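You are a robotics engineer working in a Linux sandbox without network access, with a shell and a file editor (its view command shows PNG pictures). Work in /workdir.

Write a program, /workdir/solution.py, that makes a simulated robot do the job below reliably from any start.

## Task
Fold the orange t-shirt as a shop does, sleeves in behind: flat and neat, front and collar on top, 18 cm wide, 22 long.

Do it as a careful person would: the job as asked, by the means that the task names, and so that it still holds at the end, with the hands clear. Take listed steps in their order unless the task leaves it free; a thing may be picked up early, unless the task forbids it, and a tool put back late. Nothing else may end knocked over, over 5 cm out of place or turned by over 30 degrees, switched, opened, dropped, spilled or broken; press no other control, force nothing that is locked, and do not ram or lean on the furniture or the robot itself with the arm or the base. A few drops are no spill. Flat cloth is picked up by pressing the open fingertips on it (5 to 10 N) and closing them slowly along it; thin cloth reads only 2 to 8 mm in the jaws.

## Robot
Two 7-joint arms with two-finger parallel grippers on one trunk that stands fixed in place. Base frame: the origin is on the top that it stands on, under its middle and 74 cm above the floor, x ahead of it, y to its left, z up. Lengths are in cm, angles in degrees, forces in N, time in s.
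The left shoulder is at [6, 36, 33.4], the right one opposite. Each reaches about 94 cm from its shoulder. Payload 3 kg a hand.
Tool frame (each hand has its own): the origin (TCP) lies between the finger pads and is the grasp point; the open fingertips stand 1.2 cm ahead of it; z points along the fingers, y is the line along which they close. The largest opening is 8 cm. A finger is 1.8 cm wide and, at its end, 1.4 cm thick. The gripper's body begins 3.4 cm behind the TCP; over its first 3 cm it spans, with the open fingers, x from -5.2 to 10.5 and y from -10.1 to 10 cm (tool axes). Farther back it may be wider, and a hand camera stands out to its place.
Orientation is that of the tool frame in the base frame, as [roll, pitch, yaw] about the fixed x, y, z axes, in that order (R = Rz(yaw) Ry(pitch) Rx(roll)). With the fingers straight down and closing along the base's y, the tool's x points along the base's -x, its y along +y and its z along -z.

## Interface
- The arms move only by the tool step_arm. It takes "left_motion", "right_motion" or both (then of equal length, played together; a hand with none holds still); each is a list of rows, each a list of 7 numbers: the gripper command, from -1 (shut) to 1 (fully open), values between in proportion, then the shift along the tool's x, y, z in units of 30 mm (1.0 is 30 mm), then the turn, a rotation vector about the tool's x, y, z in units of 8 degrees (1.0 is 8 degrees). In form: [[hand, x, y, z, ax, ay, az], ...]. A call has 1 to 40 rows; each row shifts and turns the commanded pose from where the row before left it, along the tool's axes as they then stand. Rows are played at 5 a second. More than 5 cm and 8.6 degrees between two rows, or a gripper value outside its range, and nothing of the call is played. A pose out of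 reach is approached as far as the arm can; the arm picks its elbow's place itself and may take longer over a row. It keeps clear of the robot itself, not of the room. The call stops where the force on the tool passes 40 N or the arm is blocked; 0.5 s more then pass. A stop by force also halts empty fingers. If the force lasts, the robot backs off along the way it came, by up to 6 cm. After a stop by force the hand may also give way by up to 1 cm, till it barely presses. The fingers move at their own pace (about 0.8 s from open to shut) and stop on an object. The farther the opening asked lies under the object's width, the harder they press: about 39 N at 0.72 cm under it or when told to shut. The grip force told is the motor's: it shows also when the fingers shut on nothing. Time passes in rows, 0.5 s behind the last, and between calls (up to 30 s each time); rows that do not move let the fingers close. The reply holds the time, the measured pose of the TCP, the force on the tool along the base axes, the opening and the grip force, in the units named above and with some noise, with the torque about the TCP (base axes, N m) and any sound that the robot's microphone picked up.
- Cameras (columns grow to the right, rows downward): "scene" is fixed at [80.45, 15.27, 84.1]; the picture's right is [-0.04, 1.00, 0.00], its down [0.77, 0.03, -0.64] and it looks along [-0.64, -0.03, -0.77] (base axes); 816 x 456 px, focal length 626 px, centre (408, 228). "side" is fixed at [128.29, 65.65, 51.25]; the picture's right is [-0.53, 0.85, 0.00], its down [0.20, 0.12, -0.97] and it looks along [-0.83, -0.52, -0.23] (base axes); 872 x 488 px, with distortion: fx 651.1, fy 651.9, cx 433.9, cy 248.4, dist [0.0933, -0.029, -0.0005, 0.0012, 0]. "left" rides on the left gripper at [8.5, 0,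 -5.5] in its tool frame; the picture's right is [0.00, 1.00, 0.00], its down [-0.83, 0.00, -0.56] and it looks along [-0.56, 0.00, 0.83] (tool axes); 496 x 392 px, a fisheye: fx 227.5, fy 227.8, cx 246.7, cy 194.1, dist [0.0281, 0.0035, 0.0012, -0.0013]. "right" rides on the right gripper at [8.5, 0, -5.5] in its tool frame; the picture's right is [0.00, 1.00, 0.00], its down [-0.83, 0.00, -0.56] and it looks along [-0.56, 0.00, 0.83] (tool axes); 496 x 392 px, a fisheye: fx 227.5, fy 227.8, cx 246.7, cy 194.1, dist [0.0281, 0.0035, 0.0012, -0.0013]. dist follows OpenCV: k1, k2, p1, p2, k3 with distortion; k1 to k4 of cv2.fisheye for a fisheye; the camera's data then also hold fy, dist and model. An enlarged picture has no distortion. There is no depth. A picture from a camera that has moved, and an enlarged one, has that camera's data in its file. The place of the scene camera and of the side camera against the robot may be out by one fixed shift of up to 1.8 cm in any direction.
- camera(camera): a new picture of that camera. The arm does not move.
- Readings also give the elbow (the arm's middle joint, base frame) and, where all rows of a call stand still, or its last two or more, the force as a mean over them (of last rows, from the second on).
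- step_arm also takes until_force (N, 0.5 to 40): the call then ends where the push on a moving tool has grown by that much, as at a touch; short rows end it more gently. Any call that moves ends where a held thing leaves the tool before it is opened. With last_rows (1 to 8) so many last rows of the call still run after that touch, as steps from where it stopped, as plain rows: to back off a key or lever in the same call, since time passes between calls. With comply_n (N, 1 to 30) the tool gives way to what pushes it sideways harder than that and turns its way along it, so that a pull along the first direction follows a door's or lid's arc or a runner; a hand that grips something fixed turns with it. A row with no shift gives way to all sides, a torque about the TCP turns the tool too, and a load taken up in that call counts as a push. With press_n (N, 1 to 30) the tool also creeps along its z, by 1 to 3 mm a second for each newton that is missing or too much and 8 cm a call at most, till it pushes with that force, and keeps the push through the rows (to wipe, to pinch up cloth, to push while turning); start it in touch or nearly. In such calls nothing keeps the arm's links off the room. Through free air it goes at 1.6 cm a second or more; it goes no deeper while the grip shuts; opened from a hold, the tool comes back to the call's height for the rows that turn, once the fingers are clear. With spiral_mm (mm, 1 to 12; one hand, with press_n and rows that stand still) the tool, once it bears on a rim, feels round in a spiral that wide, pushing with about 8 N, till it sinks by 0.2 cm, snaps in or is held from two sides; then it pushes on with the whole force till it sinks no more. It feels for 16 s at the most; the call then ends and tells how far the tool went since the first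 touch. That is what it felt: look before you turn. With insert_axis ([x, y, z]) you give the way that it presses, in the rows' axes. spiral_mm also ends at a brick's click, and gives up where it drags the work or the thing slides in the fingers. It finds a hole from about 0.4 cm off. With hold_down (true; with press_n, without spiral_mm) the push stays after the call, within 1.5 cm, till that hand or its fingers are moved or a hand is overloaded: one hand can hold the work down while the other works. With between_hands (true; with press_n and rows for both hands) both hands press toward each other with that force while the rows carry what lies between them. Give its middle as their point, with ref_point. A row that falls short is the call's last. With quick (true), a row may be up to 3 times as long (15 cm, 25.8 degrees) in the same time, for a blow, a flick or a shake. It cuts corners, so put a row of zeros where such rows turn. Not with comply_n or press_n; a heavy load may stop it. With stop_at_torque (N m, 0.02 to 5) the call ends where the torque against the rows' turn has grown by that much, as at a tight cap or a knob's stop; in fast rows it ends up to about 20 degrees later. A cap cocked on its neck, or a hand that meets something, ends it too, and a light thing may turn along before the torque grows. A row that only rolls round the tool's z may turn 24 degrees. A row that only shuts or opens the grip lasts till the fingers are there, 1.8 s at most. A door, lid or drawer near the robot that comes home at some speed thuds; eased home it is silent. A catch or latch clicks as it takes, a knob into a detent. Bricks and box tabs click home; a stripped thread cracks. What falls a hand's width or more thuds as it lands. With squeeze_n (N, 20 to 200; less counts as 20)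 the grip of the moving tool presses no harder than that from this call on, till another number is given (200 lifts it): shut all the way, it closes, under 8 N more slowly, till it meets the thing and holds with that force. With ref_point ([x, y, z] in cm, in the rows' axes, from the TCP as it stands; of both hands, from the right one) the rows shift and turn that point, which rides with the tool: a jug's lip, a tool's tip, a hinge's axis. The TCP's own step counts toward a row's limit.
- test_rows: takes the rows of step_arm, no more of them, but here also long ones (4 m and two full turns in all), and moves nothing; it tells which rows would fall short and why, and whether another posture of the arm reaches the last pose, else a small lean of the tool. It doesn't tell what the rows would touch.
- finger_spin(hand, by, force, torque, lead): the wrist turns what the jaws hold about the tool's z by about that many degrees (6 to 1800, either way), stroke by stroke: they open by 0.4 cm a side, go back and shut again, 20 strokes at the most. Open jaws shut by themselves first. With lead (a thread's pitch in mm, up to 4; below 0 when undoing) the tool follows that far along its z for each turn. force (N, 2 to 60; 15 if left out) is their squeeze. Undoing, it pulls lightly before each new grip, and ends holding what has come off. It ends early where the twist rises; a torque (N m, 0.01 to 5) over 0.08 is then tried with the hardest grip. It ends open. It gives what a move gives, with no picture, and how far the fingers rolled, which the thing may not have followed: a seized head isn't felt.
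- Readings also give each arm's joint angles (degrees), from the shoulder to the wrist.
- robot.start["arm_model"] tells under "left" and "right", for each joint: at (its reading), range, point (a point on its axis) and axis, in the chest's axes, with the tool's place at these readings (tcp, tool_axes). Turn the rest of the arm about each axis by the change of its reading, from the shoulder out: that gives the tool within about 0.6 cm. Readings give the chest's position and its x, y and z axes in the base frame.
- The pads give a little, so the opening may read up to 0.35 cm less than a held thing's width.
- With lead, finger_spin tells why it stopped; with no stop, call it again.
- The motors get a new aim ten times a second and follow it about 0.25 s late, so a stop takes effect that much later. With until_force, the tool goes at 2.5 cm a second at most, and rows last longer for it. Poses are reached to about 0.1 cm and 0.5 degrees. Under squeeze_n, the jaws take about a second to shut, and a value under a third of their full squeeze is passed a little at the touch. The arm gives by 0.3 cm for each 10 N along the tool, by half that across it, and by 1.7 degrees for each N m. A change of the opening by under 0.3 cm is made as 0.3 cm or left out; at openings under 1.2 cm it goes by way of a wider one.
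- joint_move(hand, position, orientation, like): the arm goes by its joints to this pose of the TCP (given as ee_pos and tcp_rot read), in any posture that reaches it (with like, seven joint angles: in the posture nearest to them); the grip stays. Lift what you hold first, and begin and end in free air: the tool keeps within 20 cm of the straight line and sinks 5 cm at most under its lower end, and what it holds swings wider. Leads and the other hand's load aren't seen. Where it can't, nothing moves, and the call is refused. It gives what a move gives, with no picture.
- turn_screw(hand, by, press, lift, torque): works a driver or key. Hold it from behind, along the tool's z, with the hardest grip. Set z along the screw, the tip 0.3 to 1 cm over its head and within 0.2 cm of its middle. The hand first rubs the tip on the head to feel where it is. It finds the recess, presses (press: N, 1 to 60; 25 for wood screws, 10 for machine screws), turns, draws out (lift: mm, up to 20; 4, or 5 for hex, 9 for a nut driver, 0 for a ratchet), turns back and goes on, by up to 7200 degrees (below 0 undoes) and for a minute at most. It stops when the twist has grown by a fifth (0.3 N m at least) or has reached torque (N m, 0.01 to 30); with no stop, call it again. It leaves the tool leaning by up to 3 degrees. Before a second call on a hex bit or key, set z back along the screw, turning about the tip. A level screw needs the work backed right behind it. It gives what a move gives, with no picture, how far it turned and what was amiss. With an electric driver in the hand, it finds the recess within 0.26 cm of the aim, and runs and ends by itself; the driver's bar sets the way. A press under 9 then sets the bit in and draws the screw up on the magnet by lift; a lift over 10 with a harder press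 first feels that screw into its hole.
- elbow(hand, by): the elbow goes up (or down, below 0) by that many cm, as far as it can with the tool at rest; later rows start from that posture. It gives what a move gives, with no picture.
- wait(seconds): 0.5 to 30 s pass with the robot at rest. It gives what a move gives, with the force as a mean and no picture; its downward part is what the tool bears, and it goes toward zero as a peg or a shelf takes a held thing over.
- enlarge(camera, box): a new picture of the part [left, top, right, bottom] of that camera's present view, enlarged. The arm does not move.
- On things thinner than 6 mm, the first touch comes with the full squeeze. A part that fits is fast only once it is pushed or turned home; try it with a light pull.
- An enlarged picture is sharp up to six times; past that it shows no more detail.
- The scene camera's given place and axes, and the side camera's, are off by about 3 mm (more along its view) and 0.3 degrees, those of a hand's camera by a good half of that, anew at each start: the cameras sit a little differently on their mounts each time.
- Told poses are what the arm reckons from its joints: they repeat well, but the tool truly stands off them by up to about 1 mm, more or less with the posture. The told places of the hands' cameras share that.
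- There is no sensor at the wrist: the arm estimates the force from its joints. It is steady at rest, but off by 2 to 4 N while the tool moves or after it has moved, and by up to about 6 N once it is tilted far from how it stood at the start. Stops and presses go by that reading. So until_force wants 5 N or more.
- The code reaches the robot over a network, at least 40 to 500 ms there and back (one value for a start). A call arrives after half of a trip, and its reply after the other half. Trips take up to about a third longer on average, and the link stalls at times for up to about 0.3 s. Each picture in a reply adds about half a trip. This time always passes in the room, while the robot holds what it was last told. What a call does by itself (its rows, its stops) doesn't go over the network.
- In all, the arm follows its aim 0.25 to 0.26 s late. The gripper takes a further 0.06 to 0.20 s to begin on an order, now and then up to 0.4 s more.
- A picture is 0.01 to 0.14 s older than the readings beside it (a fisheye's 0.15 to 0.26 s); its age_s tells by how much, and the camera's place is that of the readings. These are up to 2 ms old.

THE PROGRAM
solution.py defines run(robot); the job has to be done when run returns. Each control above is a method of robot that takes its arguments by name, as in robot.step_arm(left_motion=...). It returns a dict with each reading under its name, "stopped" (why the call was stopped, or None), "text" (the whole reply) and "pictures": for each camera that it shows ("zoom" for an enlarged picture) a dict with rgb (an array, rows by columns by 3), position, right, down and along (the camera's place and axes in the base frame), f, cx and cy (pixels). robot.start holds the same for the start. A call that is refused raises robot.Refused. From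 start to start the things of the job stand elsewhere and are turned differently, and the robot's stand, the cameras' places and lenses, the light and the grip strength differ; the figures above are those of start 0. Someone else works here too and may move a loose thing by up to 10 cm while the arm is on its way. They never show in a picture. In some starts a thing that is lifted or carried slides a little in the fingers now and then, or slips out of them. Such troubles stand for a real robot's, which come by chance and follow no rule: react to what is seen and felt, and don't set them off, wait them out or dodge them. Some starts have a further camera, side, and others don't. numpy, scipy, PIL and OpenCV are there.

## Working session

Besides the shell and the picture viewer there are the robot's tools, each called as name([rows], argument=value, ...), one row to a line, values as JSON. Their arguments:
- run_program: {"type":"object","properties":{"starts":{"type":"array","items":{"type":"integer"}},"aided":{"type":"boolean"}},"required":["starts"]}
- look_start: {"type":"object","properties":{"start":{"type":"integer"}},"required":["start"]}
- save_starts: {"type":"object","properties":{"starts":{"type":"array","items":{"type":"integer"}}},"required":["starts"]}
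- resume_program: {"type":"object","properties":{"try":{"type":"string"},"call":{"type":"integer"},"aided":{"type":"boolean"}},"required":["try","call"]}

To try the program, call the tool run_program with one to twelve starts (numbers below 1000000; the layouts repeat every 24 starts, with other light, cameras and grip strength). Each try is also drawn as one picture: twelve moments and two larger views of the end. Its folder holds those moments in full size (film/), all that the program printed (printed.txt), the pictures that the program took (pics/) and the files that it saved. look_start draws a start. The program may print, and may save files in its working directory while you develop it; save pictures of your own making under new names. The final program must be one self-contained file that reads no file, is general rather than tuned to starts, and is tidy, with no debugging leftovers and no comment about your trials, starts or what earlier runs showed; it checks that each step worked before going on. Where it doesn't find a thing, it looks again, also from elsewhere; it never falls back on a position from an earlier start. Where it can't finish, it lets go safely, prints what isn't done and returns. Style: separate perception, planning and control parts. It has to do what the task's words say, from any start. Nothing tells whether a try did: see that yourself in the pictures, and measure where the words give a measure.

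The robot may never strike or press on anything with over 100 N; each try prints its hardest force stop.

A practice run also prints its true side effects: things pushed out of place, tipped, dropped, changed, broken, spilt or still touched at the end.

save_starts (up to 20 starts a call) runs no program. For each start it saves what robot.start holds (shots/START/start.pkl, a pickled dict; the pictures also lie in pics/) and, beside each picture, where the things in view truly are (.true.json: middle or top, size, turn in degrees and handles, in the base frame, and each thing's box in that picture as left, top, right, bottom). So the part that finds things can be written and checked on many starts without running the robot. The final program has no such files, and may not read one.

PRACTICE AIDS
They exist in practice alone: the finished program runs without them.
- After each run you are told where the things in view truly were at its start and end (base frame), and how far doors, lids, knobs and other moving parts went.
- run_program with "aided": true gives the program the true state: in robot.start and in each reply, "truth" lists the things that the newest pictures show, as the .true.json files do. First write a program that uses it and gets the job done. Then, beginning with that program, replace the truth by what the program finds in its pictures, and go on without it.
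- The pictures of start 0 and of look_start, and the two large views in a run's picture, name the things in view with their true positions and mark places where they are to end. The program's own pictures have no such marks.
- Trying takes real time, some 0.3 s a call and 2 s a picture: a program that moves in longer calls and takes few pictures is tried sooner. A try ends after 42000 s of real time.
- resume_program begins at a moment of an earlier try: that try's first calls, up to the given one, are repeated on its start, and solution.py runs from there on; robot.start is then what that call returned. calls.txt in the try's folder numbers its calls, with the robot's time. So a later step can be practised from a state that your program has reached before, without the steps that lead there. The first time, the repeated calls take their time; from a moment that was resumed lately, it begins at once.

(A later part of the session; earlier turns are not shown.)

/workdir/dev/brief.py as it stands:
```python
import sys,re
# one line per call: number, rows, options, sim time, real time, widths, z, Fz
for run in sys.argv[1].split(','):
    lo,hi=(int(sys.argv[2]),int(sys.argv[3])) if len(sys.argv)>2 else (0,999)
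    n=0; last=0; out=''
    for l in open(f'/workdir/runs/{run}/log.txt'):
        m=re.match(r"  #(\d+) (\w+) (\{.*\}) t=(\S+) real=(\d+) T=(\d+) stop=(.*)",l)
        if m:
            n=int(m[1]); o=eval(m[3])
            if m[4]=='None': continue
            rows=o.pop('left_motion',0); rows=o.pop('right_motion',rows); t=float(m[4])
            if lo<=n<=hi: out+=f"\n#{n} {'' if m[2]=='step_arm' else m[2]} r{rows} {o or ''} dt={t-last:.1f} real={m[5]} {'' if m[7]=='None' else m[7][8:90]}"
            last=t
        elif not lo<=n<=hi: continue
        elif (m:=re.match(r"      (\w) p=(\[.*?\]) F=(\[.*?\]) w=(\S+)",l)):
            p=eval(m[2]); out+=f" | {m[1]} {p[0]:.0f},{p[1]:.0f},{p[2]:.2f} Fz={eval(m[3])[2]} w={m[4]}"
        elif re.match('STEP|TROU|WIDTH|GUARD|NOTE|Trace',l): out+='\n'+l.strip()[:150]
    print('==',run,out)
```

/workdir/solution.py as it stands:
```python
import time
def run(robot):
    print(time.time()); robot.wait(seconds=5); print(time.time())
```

View /workdir/tmp/s.jpg

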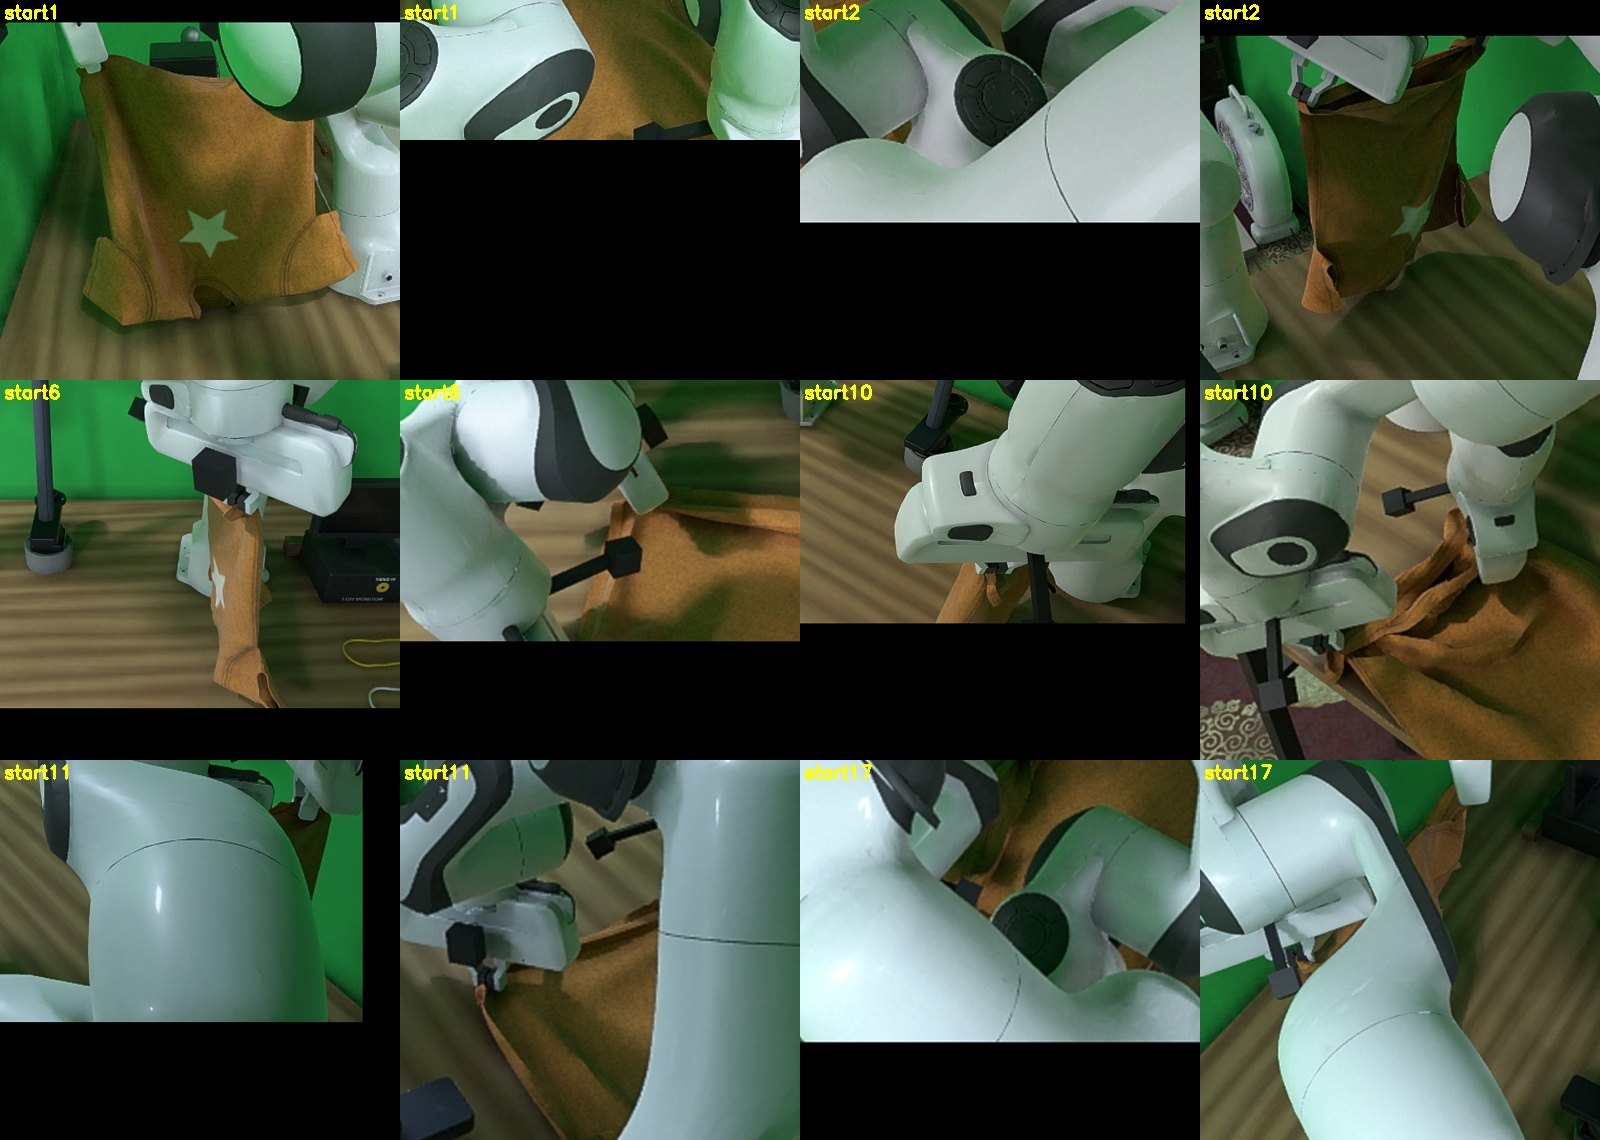

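```bash
cd /workdir; for r in 1 2 3 4 5 6 8 10 11 12 13 17; do python3 dev/brief.py 008_start$r | grep -E -A1 " r1 .*w=[01]\.[0-9]+" | grep -v "^--" | paste - - | sed -E "s/^/$r /; s/\{'squeeze_n': 20\}/sq/; s/\| [lr] [-0-9]+,[-0-9]+,/| /g; s/ +/ /g" | cut -c1-170; done; for r in 1 5 6 8 10 11 12 17; do grep -A1 "STEP hem" runs/008_start$r/log.txt | grep reach | head -1| sed -E 's/array|np.float64|[()]//g; s/ +/ /g' | cut -c1-300; done
```

```text
1 #11 r1 dt=5.9 real=483 | 1.82 Fz=10.9 w=0.72 | 1.71 Fz=5.6 w=0.55	#12 r14 dt=3.7 real=186 | 45.19 Fz=0.7 w=0.61 | 45.30 Fz=-1.9 w=0.29
1 #32 r1 dt=5.9 real=504 | 1.50 Fz=5.4 w=0.67 | 1.61 Fz=14.1 w=0.46	#33 r12 dt=3.4 real=215 | 41.18 Fz=1.3 w=0.29 | 41.08 Fz=-2.0 w=0.43
2 #12 r1 dt=5.9 real=354 | 2.10 Fz=9.4 w=0.59 | 1.69 Fz=6.0 w=0.25	#13 r13 dt=3.6 real=173 | 45.26 Fz=-0.3 w=0.47 | 44.99 Fz=1.3 w=0.25
2 #32 r1 dt=5.9 real=548 | 1.61 Fz=7.2 w=0.2 | 1.69 Fz=10.8 w=0.59	#33 r30 dt=6.8 real=492 | 41.03 Fz=-0.6 w=0.2 | 41.17 Fz=-1.7 w=0.34
3 #10 r1 sq dt=5.8 real=593 | 2.13 Fz=6.7 w=0.3 | 2.48 Fz=5.3 w=0.62	#11 r12 dt=3.6 real=180 | 45.13 Fz=0.7 w=0.28 | 45.16 Fz=-3.1 w=0.57
3 #30 r1 sq dt=5.9 real=512 | 1.67 Fz=11.6 w=0.78 | 1.66 Fz=6.3 w=0.53	#31 r14 dt=1.4 real=120 in row 3 (left hand): the held thing left the tool; the commanded pose is n
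3 #49 r1 sq dt=5.9 real=303 | 1.73 Fz=8.9 w=0.62 | 1.74 Fz=5.9 w=0.39	GUARD
4 #10 r1 dt=5.6 real=518 | 1.91 Fz=6.6 w=0.48 | 2.30 Fz=6.6 w=0.26	#11 r12 dt=3.2 real=214 | 45.18 Fz=-1.2 w=0.22 | 45.17 Fz=1.5 w=0.26
4 #31 r1 dt=1.8 real=225 | 2.10 Fz=12.1 w=0.22 | 1.71 Fz=5.7 w=0.26	#32 r21 dt=4.7 real=468 | 45.09 Fz=-2.5 w=0.22 | 45.32 Fz=0.1 w=0.22
5 #11 r1 dt=1.9 real=158 | 1.66 Fz=3.6 w=0.3 | 1.56 Fz=7.9 w=0.33	#12 r16 dt=4.0 real=183 | 45.16 Fz=-2.1 w=0.27 | 45.16 Fz=-1.4 w=0.3
5 #31 r1 dt=1.9 real=135 | 1.70 Fz=7.8 w=0.3 | 1.64 Fz=7.4 w=0.18	#32 r17 dt=4.2 real=289 | 41.34 Fz=-1.6 w=0.3 | 41.27 Fz=-1.0 w=0.15
5 #50 r1 dt=5.8 real=484 | 1.81 Fz=17.6 w=0.42 | 1.83 Fz=11.2 w=0.63	#51 r14 dt=3.7 real=215 | 45.10 Fz=-1.6 w=0.42 | 45.19 Fz=-1.9 w=0.33
6 #12 r1 dt=5.7 real=486 | 1.74 Fz=10.1 w=0.56 | 2.17 Fz=7.8 w=0.66	#13 r13 dt=3.2 real=184 | 45.26 Fz=0.1 w=0.24 | 45.13 Fz=0.1 w=0.59
6 #32 r1 dt=5.7 real=525 | 1.58 Fz=9.6 w=0.61 | 1.58 Fz=7.6 w=0.42	#33 r13 dt=3.2 real=322 | 41.12 Fz=1.5 w=0.51 | 41.12 Fz=-0.3 w=0.31
8 #11 r1 dt=2.0 real=188 | 1.76 Fz=7.5 w=0.28 | 1.83 Fz=8.4 w=0.65	#12 r14 dt=3.7 real=210 | 45.22 Fz=-1.1 w=0.25 | 45.12 Fz=-2.2 w=0.59
8 #33 r1 dt=5.8 real=533 | 1.53 Fz=6.5 w=0.37 | 1.46 Fz=4.8 w=0.56	#34 r13 dt=3.6 real=320 | 41.05 Fz=-1.8 w=0.34 | 41.16 Fz=-1.4 w=0.53
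8 #50 r1 dt=5.8 real=281 | 1.49 Fz=6.0 w=0.5 | 1.68 Fz=2.9 w=0.47	GUARD
10 #12 r1 sq dt=3.2 real=232 | 1.63 Fz=8.7 w=0.36 | 1.51 Fz=4.2 w=0.32	#13 r15 dt=3.9 real=246 | 45.09 Fz=-1.3 w=0.36 | 45.20 Fz=0.3 w=0.32
10 #33 r1 sq dt=3.0 real=272 | 1.76 Fz=12.8 w=0.29 | 1.58 Fz=12.4 w=0.2	#34 r16 dt=4.0 real=335 | 41.30 Fz=-1.3 w=0.26 | 41.37 Fz=-0.2 w=0.16
10 #50 r1 sq dt=5.7 real=333 | 1.52 Fz=3.7 w=0.0 | 1.67 Fz=8.1 w=0.34	TROUBLE there is no cloth between the fingers ['run', '<genexpr>', 'spread', 'take', 'close', '_chec
11 #11 r1 sq dt=3.2 real=273 | 1.46 Fz=7.7 w=0.28 | 1.92 Fz=4.6 w=0.22	#12 r13 dt=3.4 real=203 | 45.23 Fz=-0.2 w=0.28 | 45.14 Fz=-2.7 w=0.2
11 #31 r1 sq dt=3.0 real=228 | 1.58 Fz=5.2 w=0.17 | 1.69 Fz=4.6 w=0.31	#32 r16 dt=3.8 real=319 | 40.96 Fz=-2.1 w=0.17 | 41.10 Fz=-0.9 w=0.31
11 #48 r1 sq dt=3.0 real=232 | 1.49 Fz=7.2 w=0.34 | 1.56 Fz=5.7 w=0.25	#49 r15 dt=3.6 real=162 | 40.89 Fz=-0.7 w=0.34 | 41.07 Fz=-0.2 w=0.25
12 #11 r1 sq dt=2.3 real=235 | 1.71 Fz=7.3 w=0.28 | 2.36 Fz=7.6 w=0.38	#12 r12 dt=3.1 real=184 | 45.10 Fz=-0.4 w=0.26 | 45.23 Fz=-0.7 w=0.34
12 #32 r1 sq dt=3.1 real=214 | 1.53 Fz=5.1 w=0.25 | 1.64 Fz=7.0 w=0.26	#33 r15 dt=3.7 real=298 | 41.11 Fz=-1.6 w=0.24 | 41.09 Fz=-0.7 w=0.24
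12 #49 r1 sq dt=2.4 real=115 | 1.59 Fz=4.0 w=0.24 | 1.57 Fz=9.7 w=0.46	#50 r15 dt=3.7 real=192 | 41.12 Fz=-1.4 w=0.25 | 41.12 Fz=-0.1 w=0.46
13 #10 r1 sq dt=3.1 real=265 | 1.86 Fz=4.9 w=0.36 | 1.59 Fz=3.3 w=0.29	#11 r14 dt=3.5 real=184 | 45.19 Fz=-0.7 w=0.32 | 45.16 Fz=-0.1 w=0.29
13 #30 r1 sq dt=1.2 real=102 in row 1 (right hand): the force on the tool passed its limit at 50 N (the reading | 1.72 Fz=2.5 w=1.33 | 1.71 Fz=0.9 w=1.12	#31 r17 dt=4.1 r
13 #45 r1 sq dt=3.2 real=409 | 1.88 Fz=10.8 w=0.34 | 2.54 Fz=12.6 w=0.38	#46 r12 dt=3.2 real=201 | 45.11 Fz=-0.6 w=0.32 | 44.98 Fz=-1.3 w=0.38
17 #19 r1 sq dt=2.0 real=224 | 2.16 Fz=10.7 w=0.34 | 1.99 Fz=3.3 w=0.27	#20 r12 dt=3.1 real=154 | 45.31 Fz=-2.4 w=0.34 | 45.36 Fz=0.3 w=0.27
17 #41 r1 sq dt=2.2 real=161 | 1.65 Fz=7.9 w=0.34 | 1.52 Fz=8.1 w=0.3	#42 r12 dt=3.0 real=219 | 41.07 Fz=-0.4 w=0.34 | 41.20 Fz=-0.7 w=0.27
17 #60 r1 sq dt=2.5 real=264 in row 1 (left hand): the force on the tool passed its limit at 46 N (the readings | 1.83 Fz=4.9 w=0.27 | 1.67 Fz=2.9 w=0.3	#61 r12 dt=3.0 re
reach [[19. , -0.5], [44. , -5.2]] 'left', 'right', 7, 0.28, [[44.5, -5. ], -87, [18.2, 0. ], 75], [[ 44. , -5. , 8.5, -176.4, -3.7, -0.2, 45.7, 18. , 2. , -166.3, 3.2, 16.3], [ 17. , 0.3, 8.4, 165. , -8.8, 2.4, 19.3, 18. , 2. , 175.4, -1.1, 10.9]] 13.4
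reach [[20. , 15.5], [ 19. , -11.2]] 'left', 'right', 21, 0.2, [[19.8, 15.8], 42, [ 19. , -11.5], 135], [[ 21.7, 13.6, 8. , -227.7, 14.3, -15.7, 13.5, 18. , 2. , -136.1, 9.5, -32.3], [ 20.4, -10.1, 8.2, 45.2, 10.3, 10.4, 37. , 18. , 2. , 137. , 3.2, 13.8]] 9.8
reach [[40.2, 1.2], [17. , -4.8]] 'left', 'right', 9, 0.21, [[17. , -4.8], 50, [40.2, 1. ], -125], [[ 17.3, -5. , 8.5, -220.5, 2.1, -1.8, 19.7, -18. , 2. , -233.5, 1.7, -13.4], [ 41.1, 0.3, 8.4, -36. , 6.4, -4.7, 42.5, -18. , 2. , -48.9, 8.5, -13.3]] 14.4
reach [[42.2, 3. ], [19. , -3.2]] 'left', 'right', 9, 0.21, [[18., -3.], 106, [43.2, 3.5], -113], [[ 17. , -3.3, 8.4, -164.2, -7.2, -2. , 12.1, -18. , 2. , -174.6, 7.5, -4.1], [ 43.3, 3.5, 8.5, 156.7, 0.6, -0.3, 38.4, -18. , 2. , 143.8, 0.8, -18.5]] 15.8
reach [[20.2, 18.2], [20., -9.]] 'left', 'right', 19, 0.13, [[20.5, 18. ], 38, [20. , -9.2], 141], [[ 22.5, 15.4, 7.8, -51.6, 15. , -18.9, 43.1, -18. , 2. , -141. , 13.4, -14.1], [ 20.8, -8.2, 8.4, 231.4, 6.1, 7.6, 19.7, -18. , 2. , 142.4, 12.3, 23.6]] 14.9
reach [[ 25., -16.], [24. , 10.5]] 'left', 'right', 11, 0.25, [[24. , 10.5], 43, [ 24.5, -16.2], 140], [[ 24.9, 9.6, 8.4, -46.5, 6.4, -6.7, 44. , 18. , 2. , -137.7, 8. , 12.4], [ 25.9, -14.6, 8.2, 230.3, 9.9, 12. , 21. , 18. , 2. , 138.4, -0.2, 14.3]] 7.2
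reach [[39.8, -1. ], [17. , -5.2]] 'left', 'right', 9, 0.26, [[17.5, -6.2], -180, [39.8, -1. ], 143], [[ 17.5, -6.3, 8.5, -86.5, 0. , -0.6, 19.4, -18. , 2. , -102.6, 1.2, -11.9], [ 40.8, 0.2, 8.3, 49.1, 7.3, 8.5, 42.6, -18. , 2. , 39.2, 7.3, -14.8]] 13.5
reach [[21.2, -0.5], [43.2, -2.2]] 'left', 'right', 7, 0.25, [[44., -2.], -81, [21.8, -1.2], 178], [[44.6, -1.9, 8.5, 11.3, 4.4, 0.9, 44.8, 18. , 2. , 10.5, 6.5, 11.8], [21.8, -0.6, 8.5, 88.7, 0.1, 4.7, 20.2, 18. , 2. , 90. , 0.4, 13.1]] 15.3
```

```bash
cd /workdir && ls && wc -l src/*.py dev/*.py
```

```text
__pycache__
build.sh
dev
pics
runs
shots
solution.py
src
start0
tmp
   63 src/a_base.py
   62 src/b_view.py
  114 src/c_scene.py
   48 src/e_arm.py
  150 src/f_motion.py
   93 src/g_strokes.py
  236 src/h_control.py
   10 dev/all_looks.py
   18 dev/brief.py
   58 dev/cam.py
   58 dev/ctl0.py
   17 dev/draw.py
   15 dev/e1.py
   30 dev/e2.py
   27 dev/e3.py
   21 dev/e4.py
   16 dev/gap.py
   10 dev/grips.py
   42 dev/kin.py
    6 dev/load.py
   31 dev/logged.py
   27 dev/looks.py
   65 dev/mock.py
    9 dev/sheet.py
    6 dev/sub.py
    9 dev/util.py
   20 dev/why.py
  186 dev/x1.py
  145 dev/x2.py
 1592 total
```

```bash
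cd /workdir && cat build.sh && cat src/a_base.py src/b_view.py src/c_scene.py
```

```text
#!/bin/sh
# build.sh [extra dev files]: joins src (and the dev files) into solution.py
cd /workdir; cat src/*.py "$@" > solution.py; python3 -m py_compile solution.py && wc -l solution.py
"""Fold a crumpled t-shirt the way a shop does, with two arms."""
import contextlib
import itertools
from dataclasses import dataclass, field

import cv2
import numpy as np
from scipy import ndimage
from scipy.optimize import minimize
from scipy.spatial.transform import Rotation as Rot

SIDES = ("left", "right")
SIGN = {"left": 1.0, "right": -1.0}
OTHER = {"left": "right", "right": "left"}
UP = np.array([0.0, 0.0, 1.0])


class Trouble(Exception):
    """A step could not be planned, or did not go as planned."""


def norm(v):
    return np.linalg.norm(v, axis=-1)


def unit(v):
    v = np.asarray(v, float)
    return v / (norm(v)[..., None] + 1e-12)


def at(xy, z):
    return np.array([xy[0], xy[1], z], float)


def bearing(v):
    return float(np.degrees(np.arctan2(v[1], v[0])))


def toward(degrees):
    a = np.radians(degrees)
    return np.stack([np.cos(a), np.sin(a)], -1)


def left_of(v):
    v = np.asarray(v, float)
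    return np.stack([-v[..., 1], v[..., 0]], -1)


def wrap(degrees, period=360.0):
    return (degrees + period / 2) % period - period / 2


def turn(rotvec):
    v = np.asarray(rotvec, float)
    return Rot.from_rotvec(v.reshape(-1, 3)).as_matrix().reshape(*v.shape, 3)


def turn_between(start, end):
    """Rotation vectors, in base axes, that take the orientations `start` to `end`."""
    m = end @ np.swapaxes(start, -1, -2)
    return Rot.from_matrix(m.reshape(-1, 3, 3)).as_rotvec().reshape(m.shape[:-1])


class View:
    """A picture with its camera: maps between pixels and the base frame."""

    def __init__(self, pic):
        self.rgb = np.ascontiguousarray(pic["rgb"], dtype=np.uint8)
        self.pos = np.array(pic["position"], float)
        self.axes = np.array([pic["right"], pic["down"], pic["along"]], float)
        self.focal = np.array([pic["f"], pic.get("fy") or pic["f"]], float)
        self.centre = np.array([pic["cx"], pic["cy"]], float)
        self.model = pic.get("model")
        self.dist = np.array(pic["dist"], float) if self.model else None

    def project(self, pts):
        """Pixels of base-frame points, and which of them fall inside the picture."""
        c = (np.asarray(pts, float) - self.pos) @ self.axes.T
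        if self.model == "fisheye":
            r = np.hypot(c[..., 0], c[..., 1]) + 1e-9
            t = np.arctan2(r, c[..., 2])
            xy = c[..., :2] * (t * np.polyval([*self.dist[::-1], 1], t * t) / r)[..., None]
            ok = t < 1.12
        else:
            xy = c[..., :2] / np.maximum(c[..., 2:], 1e-3)
            r2 = (xy ** 2).sum(-1)
            ok = (c[..., 2] > 0) & (r2 < (1.0 if self.model else 25.0))
            if self.model:
                xy = xy * (1 + self.dist[0] * r2 + self.dist[1] * r2 * r2)[..., None]
        px = xy * self.focal + self.centre
        h, w = self.rgb.shape[:2]
        ok = ok & (px[..., 0] >= 0) & (px[..., 0] <= w - 1) & (px[..., 1] >= 0) & (px[..., 1] <= h - 1)
        return px, ok

    def behind_gripper(self, pts):
        """Which points the open fingers or the palm hide from their hand's camera."""
        x, y = np.moveaxis((self.project(pts)[0] - self.centre) / self.focal, -1, 0)
        return (y > 0.55) | ((y > 0.22) & (np.abs(x) > 0.3))

    def rays(self, px):
        """Unit directions, in the base frame, of the rays through these pixels."""
        xy = (np.asarray(px, float) - self.centre) / self.focal
        rd = np.hypot(xy[..., 0], xy[..., 1]) + 1e-9
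        t = rd
        if self.model == "fisheye":
            for _ in range(6):
                t = rd / np.polyval([*self.dist[::-1], 1], t * t)
        else:
            for _ in range(6 if self.model else 0):
                t = rd / (1 + self.dist[0] * t ** 2 + self.dist[1] * t ** 4)
            t = np.arctan(t)
        c = np.concatenate([xy * (np.sin(t) / rd)[..., None], np.cos(t)[..., None]], -1)
        return c @ self.axes

    def on_level(self, px, z=0.0):
        d = self.rays(px)
        return self.pos + d * ((z - self.pos[2]) / d[..., 2])[..., None]

    def sample(self, pts, image=None):
        px, ok = self.project(pts)
        px = np.clip(px, -9999, 9999).astype(np.float32)
        out = cv2.remap(self.rgb if image is None else image, px[..., 0], px[..., 1], cv2.INTER_LINEAR)
        return out, ok




CELL = 0.25
CORNER = np.array([-8.0, -48.0])
GRID = np.stack(np.meshgrid(np.arange(-8, 66, CELL), np.arange(-48, 48, CELL), indexing="ij"), -1)
CLOTH_LEVEL = 0.5
FARTHEST = 60.0


def lookup(image, xy):
    """Values of a table map at points of the table."""
    cells = (np.asarray(xy, float) - CORNER) / CELL
    values = ndimage.map_coordinates(image, cells.reshape(-1, 2).T, output=float, order=1, mode="nearest")
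    return values.reshape(cells.shape[:-1])


def morph(mask, operation, radius):
    disc = cv2.getStructuringElement(cv2.MORPH_ELLIPSE, (2 * round(radius / CELL) + 1,) * 2)
    return cv2.morphologyEx(mask.astype(np.uint8), operation, disc) > 0


def local_mean(values, where, radius):
    total, weight = (cv2.GaussianBlur(np.float32(m), (0, 0), radius / CELL) for m in (values * where, where))
    return total / (weight + 1e-3)


def largest_blob(mask):
    labels, count = ndimage.label(mask)
    return labels == 1 + np.argmax(np.bincount(labels.ravel())[1:]) if count else mask


def depth_map(mask):
    """Distance to the mask's outline, positive inside."""
    inside, outside = ndimage.distance_transform_edt(mask), ndimage.distance_transform_edt(~mask)
    return CELL * np.where(mask, inside - 0.5, 0.5 - outside)


class TableMap:
    """One hand camera's picture laid out on the table, with how much each cell is coloured like the cloth."""

    def __init__(self, view, level=CLOTH_LEVEL):
        ground = np.dstack([GRID, np.full(GRID.shape[:2], level)])
        rgb, inside = view.sample(ground, cv2.GaussianBlur(view.rgb.astype(np.float32), (0, 0), 0.6))
        self.seen = inside & ~view.behind_gripper(ground)
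        self.light = np.log(rgb + 4)
        warmth = self.light[..., 0] - self.light[..., 2]
        table, cloth = self._levels(warmth[self.seen & (np.abs(GRID - [25, 0]) < [16, 28]).all(-1)])
        self.warmth = (warmth - table) / max(cloth - table, 0.4)

    @staticmethod
    def _levels(warmth):
        """Typical warmth of the table and of the cloth."""
        low, high = np.percentile(warmth, [25, 97])
        for _ in range(6):
            split = (low + high) / 2
            low, high = np.median(warmth[warmth <= split]), np.median(warmth[warmth >= split])
        return low, high

    def edge(self):
        """How far ahead the table ends: there the hue changes all along a line."""
        bare = self.seen & (np.abs(GRID[..., 1]) < 36) & (self.warmth < 0.5)
        hue = self.light - self.light.mean(-1, keepdims=True)
        change, both = norm(hue[8:] - hue[:-8]), bare[8:] & bare[:-8]
        changed = (both & (change > 0.12)).sum(1) > 0.6 * both.sum(1) + 10
        x = GRID[4:-4, 0, 0]
        found = x[changed & (x > 30) & (x < FARTHEST)]
        return found[found < found[0] + 2.1].mean() if len(found) else FARTHEST

    def cloth(self, edge):
        """Masks of the whole shirt and of the white print on its front."""
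        on_table = self.seen & (GRID[..., 0] < edge - 0.5)
        bare = on_table & (self.warmth > -0.6) & ~morph(self.warmth > 0.55, cv2.MORPH_DILATE, 1.5)
        warmth = self.warmth - np.minimum(local_mean(self.warmth, bare, 5.0), 0.05)
        orange = largest_blob(morph(self.seen & (warmth > 0.5), cv2.MORPH_OPEN, 0.5))
        bright = self.light[..., 1] > local_mean(self.light[..., 1], orange, 2.0)
        labels, count = ndimage.label(on_table & bright & (warmth < -0.55))
        near, white = morph(orange, cv2.MORPH_DILATE, 1.25), np.zeros_like(orange)
        for blob in (labels == i for i in np.unique(labels[near]) if i):
            rim = blob & ~ndimage.binary_erosion(blob)
            white |= blob & (near[rim].mean() > 0.5)
        patch = morph(orange | white, cv2.MORPH_CLOSE, 0.75) & morph(white, cv2.MORPH_DILATE, 2.0)
        return ndimage.binary_fill_holes(orange | patch), white


class Scene:
    """The shirt on the table, mapped from pictures taken from above."""

    def __init__(self, views, level=CLOTH_LEVEL):
        self.views, self.maps = views, [TableMap(view, level) for view in views]
        self.edge = min(m.edge() for m in self.maps)
        masks, prints = np.swapaxes([m.cloth(self.edge) for m in self.maps], 0, 1)
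        seen = np.array([m.seen for m in self.maps])
        self.mask = largest_blob(morph((masks | ~seen).all(0) & masks.any(0), cv2.MORPH_OPEN, 0.5))
        self.print = prints.any(0) & self.mask
        self.area = self.mask.sum() * CELL ** 2
        if self.area < 120:
            raise Trouble("the shirt is not in view")
        self.centre = GRID[self.mask].mean(0)
        self.depth = depth_map(self.mask)
        contours, _ = cv2.findContours(self.mask.astype(np.uint8), cv2.RETR_EXTERNAL, cv2.CHAIN_APPROX_NONE)
        self.outline = contours[0][:, 0, ::-1] * CELL + CORNER

    def tips(self):
        """Points where the outline juts out, sharpest first, each with its outward direction."""
        ring = toward(np.arange(0, 360, 6))
        covered = np.clip(lookup(self.depth, self.outline[:, None] + 4.0 * ring) + 0.5, 0, 1)
        bluntness = covered.mean(1)
        found = []
        for i in np.argsort(bluntness):
            if bluntness[i] < 0.43 and all(norm(self.outline[i] - p) > 5 for p, _ in found):
                found.append((self.outline[i], -unit(covered[i] @ ring)))
        return found
```

```bash
cd /workdir && cat src/e_arm.py src/f_motion.py src/g_strokes.py
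```

```text
class Arm:
    """Kinematics and bulk of one arm. All methods work on many postures at once."""

    HAND = np.array([[0, -7.8, -5.5, 3.0], [0, 7.8, -5.5, 3.0], [0, -7.8, -9.5, 3.5], [0, 7.8, -9, 3.3],
                     [0, -3.2, -7.2, 3.9], [0, 3.2, -7.2, 3.9], [-3.6, 0, -6.3, 2.9], [9.1, 0, -7, 2.6],
                     [5.5, 0, -8.7, 1.8], [-4.0, 4.3, -13.5, 3.9], [0, 0, -14, 4.8], [0, 0, -20, 4.8], [0, 0, -26, 5.0]])
    RADII = np.r_[HAND[:, 3], 6.0, 5.5, 5.5, 6.5, 6.5, 10.0, 8.0]

    def __init__(self, side, model, chest):
        self.sign = SIGN[side]
        self.start = np.radians(model["at"])
        self.points = np.array(model["point"]) + chest
        self.axes = unit(model["axis"])
        self.skew = [np.cross(np.eye(3), a) for a in self.axes]
        self.tcp = np.array(model["tcp"]) + chest
        self.tool = Rot.from_matrix(np.array(model["tool_axes"]).T).as_matrix()
        self.base = self.points[0, :2]

    def forward(self, q):
        """TCP, tool orientation, and a point and the direction of each joint axis."""
        rot, shift, points, axes = np.tile(np.eye(3), (len(q), 1, 1)), 0.0, [], []
        for axis, skew, point, angle in zip(self.axes, self.skew, self.points, (q - self.start).T[..., None, None]):
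            points.append(rot @ point + shift)
            axes.append(rot @ axis)
            rot = rot @ (np.eye(3) + np.sin(angle) * skew + (1 - np.cos(angle)) * (skew @ skew))
            shift = points[-1] - rot @ point
        return rot @ self.tcp + shift, rot @ self.tool, np.stack(points, 1), np.stack(axes, 1)

    def follow(self, q, pos, rot):
        """One step of least joint motion toward the poses, which is how the arm picks its posture."""
        tcp, tool, points, axes = self.forward(q)
        jac = np.concatenate([np.cross(axes, tcp[:, None] - points) / 100, axes], -1)
        twist = np.cross(tool, rot, axis=1).sum(-1) / 2
        error = np.concatenate([(pos - tcp) / 100, twist], -1)[..., None]
        step = (jac @ np.linalg.solve(np.swapaxes(jac, 1, 2) @ jac + 2e-5 * np.eye(6), error))[..., 0]
        return q + step

    def spheres(self, q):
        """TCP and the centres of the spheres that cover hand, forearm and upper arm."""
        tcp, tool, points, axes = self.forward(q)
        hand = tcp[:, None] + (self.HAND[:, :3] * [1, self.sign, 1]) @ np.swapaxes(tool, 1, 2)
        shoulder, elbow, wrist, aside = points[:, 1], points[:, 3], points[:, 5], -self.sign * axes[:, 5]
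        back = axes[:, 4] * np.sign(((elbow - wrist) * axes[:, 4]).sum(-1, keepdims=True))
        links = [wrist, wrist + 7.5 * aside, wrist + 7 * aside + 10 * back, wrist + 3 * aside + 19 * back,
                 wrist + 29 * back, elbow, (shoulder + points[:, 2]) / 2]
        return tcp, np.concatenate([hand, np.stack(links, 1)], 1)




TIP_AHEAD = 1.2
FINGERS_DOWN = np.diag([-1.0, 1.0, -1.0])


@dataclass
class Key:
    """A place that the fingertips pass, with the wished heading and lean of the hand there.

    `lean` points from the tips to the wrist, in degrees. `slack` tells how far place, heading and lean
    may cheaply differ from the wish. A `level` key keeps both fingertips at one height, a `tied` key
    keeps the orientation of the key before it, and `back` draws the hand back along its fingers.
    """
    tip: np.ndarray
    heading: float = 0.0
    lean: tuple = (0.0, 0.0)
    slack: tuple = (0.0, 25.0, 20.0)
    level: bool = False
    tied: bool = False
    back: float = 0.0


def orientation(angles):
    """Tool orientations for rows of heading and lean, in degrees."""
    heading, x, y = np.moveaxis(np.radians(angles), -1, 0)
    return turn(np.stack([-y, x, 0 * x], -1)) @ turn(heading[..., None] * UP) @ FINGERS_DOWN


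def angles_of(rot, near):
    """Heading and lean of a tool orientation, with the heading taken next to `near`."""
    wrist = -rot[:, 2]
    lean = unit(wrist[:2]) * np.arccos(np.clip(wrist[2], -1, 1))
    upright = turn([lean[1], -lean[0], 0]) @ rot
    return np.r_[near + wrap(bearing(-upright[:, 0]) - near), np.degrees(lean)]


def tool_pose(state):
    """TCP and orientation for states made of the fingertips' place, heading and lean."""
    rot = orientation(state[..., 3:])
    return state[..., :3] - TIP_AHEAD * rot[..., 2], rot


@dataclass
class Motion:
    """The states of both hands at the keys, with the plan's cost and its worst breach of a margin."""
    states: dict
    cost: float
    breach: float

    @property
    def safe(self):
        return self.breach < 1.0


class MotionPlanner:
    """Bends the hands' orientations along given keys till both arms keep clear of everything."""

    FIXED = np.array([[0, 0, 3, 5.4], [5, 0, 11, 3.8], [-1, 0, 11, 4.0]]
                     + [[2.5 - 0.3 * z, 0, z, 3.0] for z in range(18, 75, 7)]
                     + [[6, 36 * s, z, r] for s in (1, -1) for z, r in ((3, 10.0), (12, 11.0), (21, 11.0), (32, 15.0))])
    WALLS = (-25.0, 63.5)
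    MARGIN = 2.0
    JOINT_MARGIN = np.radians(8.0)
    EASY = np.radians([[-150, 150], [-66, 95], [-150, 150], [20, 173], [-140, 140], [7, 172], [-204, 114]])

    def __init__(self, arms):
        self.arms = arms

    def plan(self, joints, states, keys, rounds=12):
        """Gauss-Newton descent on the deviations from the wishes, from the given joints and hand states."""
        wish = np.array([[np.r_[k.tip, k.heading, k.lean] for k in keys[s]] for s in SIDES])
        slack = np.array([[np.repeat(k.slack, (3, 1, 2)) * (not k.tied) for k in keys[s]] for s in SIDES])
        free = np.flatnonzero(slack)
        start = np.array([states[s] for s in SIDES])
        spans = np.abs(np.diff(self._states(wish[None], start, keys)[0], axis=1))
        steps = np.ceil((spans / [7, 7, 7, 22, 15, 15]).max((0, 2)) + 1e-6).astype(int)
        x, best = self._first_guess(wish).ravel()[free] / slack.ravel()[free], None
        for stride in np.linspace(1.0, 0.4, rounds):
            off = np.zeros((len(free) + 1, slack.size))
            off[:, free] = x + np.vstack([np.zeros(len(free)), 0.01 * np.eye(len(free))])
            deviation = off.reshape(-1, *slack.shape) * slack
            path = self._states(wish + deviation, start, keys)
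            breach = self._breaches(joints, path, steps)
            swing = np.diff(path[..., 3:], axis=2) - np.diff(self._states(wish[None], start, keys)[..., 3:], axis=2)
            terms = np.hstack([off[:, free], swing.reshape(len(off), -1) / 25, 3 * breach])
            cost = (terms[0] ** 2).sum()
            if best and cost > best.cost:
                x = best_x + 0.35 * (x - best_x)
                continue
            best, best_x = Motion(dict(zip(SIDES, path[0, :, 1:])), cost, breach[0].max()), x
            jac = (terms[1:] - terms[0]) / 0.01
            step = -np.linalg.solve(jac @ jac.T + 0.5 * np.eye(len(x)), jac @ terms[0])
            if np.abs(step).max() < 0.05:
                break
            x = x + step * min(1.0, stride / np.abs(step).max())
        return best

    def _first_guess(self, wish):
        """Near its own base a hand has to lean away from it."""
        away = wish[..., :2] - np.array([self.arms[s].base for s in SIDES])[:, None]
        lacking = 2.0 * (36 - norm(away)) - (wish[..., 4:] * unit(away)).sum(-1)
        guess = np.zeros_like(wish)
        guess[..., 4:] = unit(away) * (np.clip(lacking, 0, 50) * np.clip(1.4 - wish[..., 2] / 55, 0, 1))[..., None]
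        return guess

    @staticmethod
    def _states(values, start, keys):
        path = np.concatenate([np.broadcast_to(start[:, None], (len(values), 2, 1, 6)), values], 2)
        for hand, side in zip(np.moveaxis(path, 0, 2), SIDES):
            for before, state, key in zip(hand, hand[1:], keys[side]):
                if key.tied:
                    state[:, 3:] = before[:, 3:]
                if key.level:
                    along = toward(state[:, 3])
                    state[:, 4:] = along * (along * state[:, 4:]).sum(-1, keepdims=True)
                if key.back:
                    state[:, :3] -= key.back * orientation(state[:, 3:])[..., 2]
        return path

    def _breaches(self, joints, path, steps):
        """How much of each margin the arms use up on their way: 0 is none, 1 is all."""
        dense = np.concatenate([np.linspace(path[:, :, i], path[:, :, i + 1], n + 1)[1:] for i, n in enumerate(steps)])
        found, balls = [], []
        for hand, side in zip(np.moveaxis(dense, 2, 0), SIDES):
            arm, q, postures = self.arms[side], np.tile(joints[side], (len(path), 1)), []
            places, rots = tool_pose(hand)
            for pos, rot in zip(places, rots):
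                q = arm.follow(arm.follow(q, pos, rot), pos, rot)
                postures.append(q)
            q = np.concatenate(postures)
            tcp, centres = arm.spheres(q)
            outer, radii = centres[:, :-2], Arm.RADII
            gaps = [self._gaps(outer, self.FIXED[None, :, :3], self.FIXED[:, 3]) - radii[:-2],
                    np.minimum(centres[..., 0] - self.WALLS[0], self.WALLS[1] - centres[..., 0]) - radii,
                    outer[..., 2] - radii[:-2] + 0.5]
            found += [1 - np.hstack(gaps) / self.MARGIN, norm(tcp - places.reshape(-1, 3))[:, None] - 0.3,
                      (np.abs(np.sin(q[:, 1:2]) * np.sin(q[:, 2:3])) - 0.3) / 0.4,
                      1 - np.minimum(q - self.EASY[:, 0], self.EASY[:, 1] - q) / self.JOINT_MARGIN]
            balls.append(centres)
        found.append(1 - (self._gaps(*balls, Arm.RADII) - Arm.RADII - 0.8) / self.MARGIN)
        found = np.maximum(np.hstack(found), 0).reshape(len(dense), len(path), -1)
        return np.moveaxis(found, 0, 1)[:, found.any(1) | (np.arange(found.shape[2]) == 0)]

    @staticmethod
    def _gaps(points, centres, radii):
        """Distance from each point to the nearest of the spheres."""
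        square = ((points ** 2).sum(-1)[..., None] + (centres ** 2).sum(-1)[:, None]
                  - 2 * points @ np.swapaxes(centres, 1, 2))
        return (np.sqrt(np.abs(square)) - radii).min(-1)


HOLD = np.array([33.0, 0.0, 44.0])


@dataclass
class Pinch:
    """Where to pinch up the cloth, along which line the fingers close, and from what opening."""
    point: np.ndarray
    closing: np.ndarray
    opening: float = 3.6
    thickness: float = 0.0
    slack: float = 12.0
    cost: float = 0.0

    def gathers(self, direction):
        """How much cloth the closing fingers draw in from that direction."""
        return self.opening / 2 * abs(self.closing @ direction)


@dataclass
class Via:
    """Where the pinches are carried, one row each, and how the hands lean there."""
    tips: np.ndarray
    lean: tuple = (0.0, 0.0)


def spot_at(scene, tip, opening=3.6, thickness=0.0):
    """Pinches along various lines, each as near to `tip` as both fingers still stand on cloth."""
    near = tip + np.mgrid[-5:5.1:CELL, -5:5.1:CELL].reshape(2, -1).T
    spot = []
    for closing in toward(bearing(lookup(scene.mask, near) * (norm(near - tip) < 5) @ (near - tip)) + np.arange(0, 180, 45)):
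        fingers = near[:, None] + np.outer([-0.5, 0, 0.5], closing) * opening
        room = np.minimum(lookup(scene.depth, fingers), scene.edge - fingers[..., 0])
        points = near[(room >= [0.8, 1.2, 0.8]).all(1)]
        if len(points):
            point = points[np.argmin(norm(points - tip))]
            spot.append(Pinch(point, closing, opening, thickness, cost=norm(point - tip) ** 2 / 2))
    return spot


def pair(middle, twist, width):
    """Left and right hand's tips for a pair that is turned by `twist` from lying along y."""
    half = at(toward(90 + twist), 0) * width / 2
    return np.array([middle + half, middle - half])


def span(pinches):
    """Length of the cloth that is left between two pinches once they are shut."""
    line = pinches[0].point - pinches[1].point
    return norm(line) - 0.7 * sum(p.gathers(unit(line)) for p in pinches)


def hoist(pinches, middle, twist):
    """Lift the cloth by the left and the right pinch, on the way to hanging at `middle` with that twist."""
    left, right = (p.point for p in pinches)
    start, first_twist = (left + right) / 2, wrap(bearing(left - right) - 90)
    halfway = np.maximum((start + middle[:2]) / 2, [30, -99])
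    return [Via(pair(at(start, 6), first_twist, span(pinches))),
            Via(pair(at(halfway, 28), (first_twist + twist) / 2, span(pinches)))]


def lay(start, end, twist, width, hang):
    """Lower the hanging cloth while drawing it from start to end, so that it comes to lie behind the hands."""
    stages = (0, hang + 2, 0), (0.55, 0.4 * hang, 15), (0.9, 3.5, 20), (1, 2.0, 15)
    return [Via(pair(at(start + part * (end - start), z), twist, width), lean * unit(end - start))
            for part, z, lean in stages]


def drag(pinches, shift):
    """Draw the cloth along the table."""
    return [Via(np.array([at(p.point + part * shift, 1.4) for p in pinches])) for part in (0.1, 1)]


def arc(starts, ends, heights, leans=(0, 25), end_z=1.5):
    """Carry points over a crease, each on half an ellipse."""
    way, vias = unit((ends - starts).mean(0)), []
    for angle in np.radians([35, 70, 105, 140, 165, 180]):
        part = (1 - np.cos(angle)) / 2
        z = end_z * part + 0.8 * (1 - part) + np.asarray(heights) * np.sin(angle)
        vias.append(Via(np.column_stack([starts + part * (ends - starts), z]), np.interp(part, (0, 1), leans) * way))
    return vias


def fold_over(pinches, crease, out, pull, rise=0.8, end_z=1.5):
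    """Draw the cloth taut along `out` by `pull`, then turn over what lies beyond the point `crease`."""
    points = np.array([p.point for p in pinches])
    radii = (points - crease) @ out - [p.gathers(out) for p in pinches]
    if len(pinches) == 2:
        points = points.mean(0) + (points - points.mean(0)) * span(pinches) / norm(points[0] - points[1])
    starts = points + np.outer([max(pull - p.gathers(out), 0.3) for p in pinches], out)
    taut = Via(np.column_stack([starts, np.full(len(starts), 1.2)]))
    return [taut] + arc(starts, starts - 2 * np.outer(radii, out), rise * radii, end_z=end_z)
```

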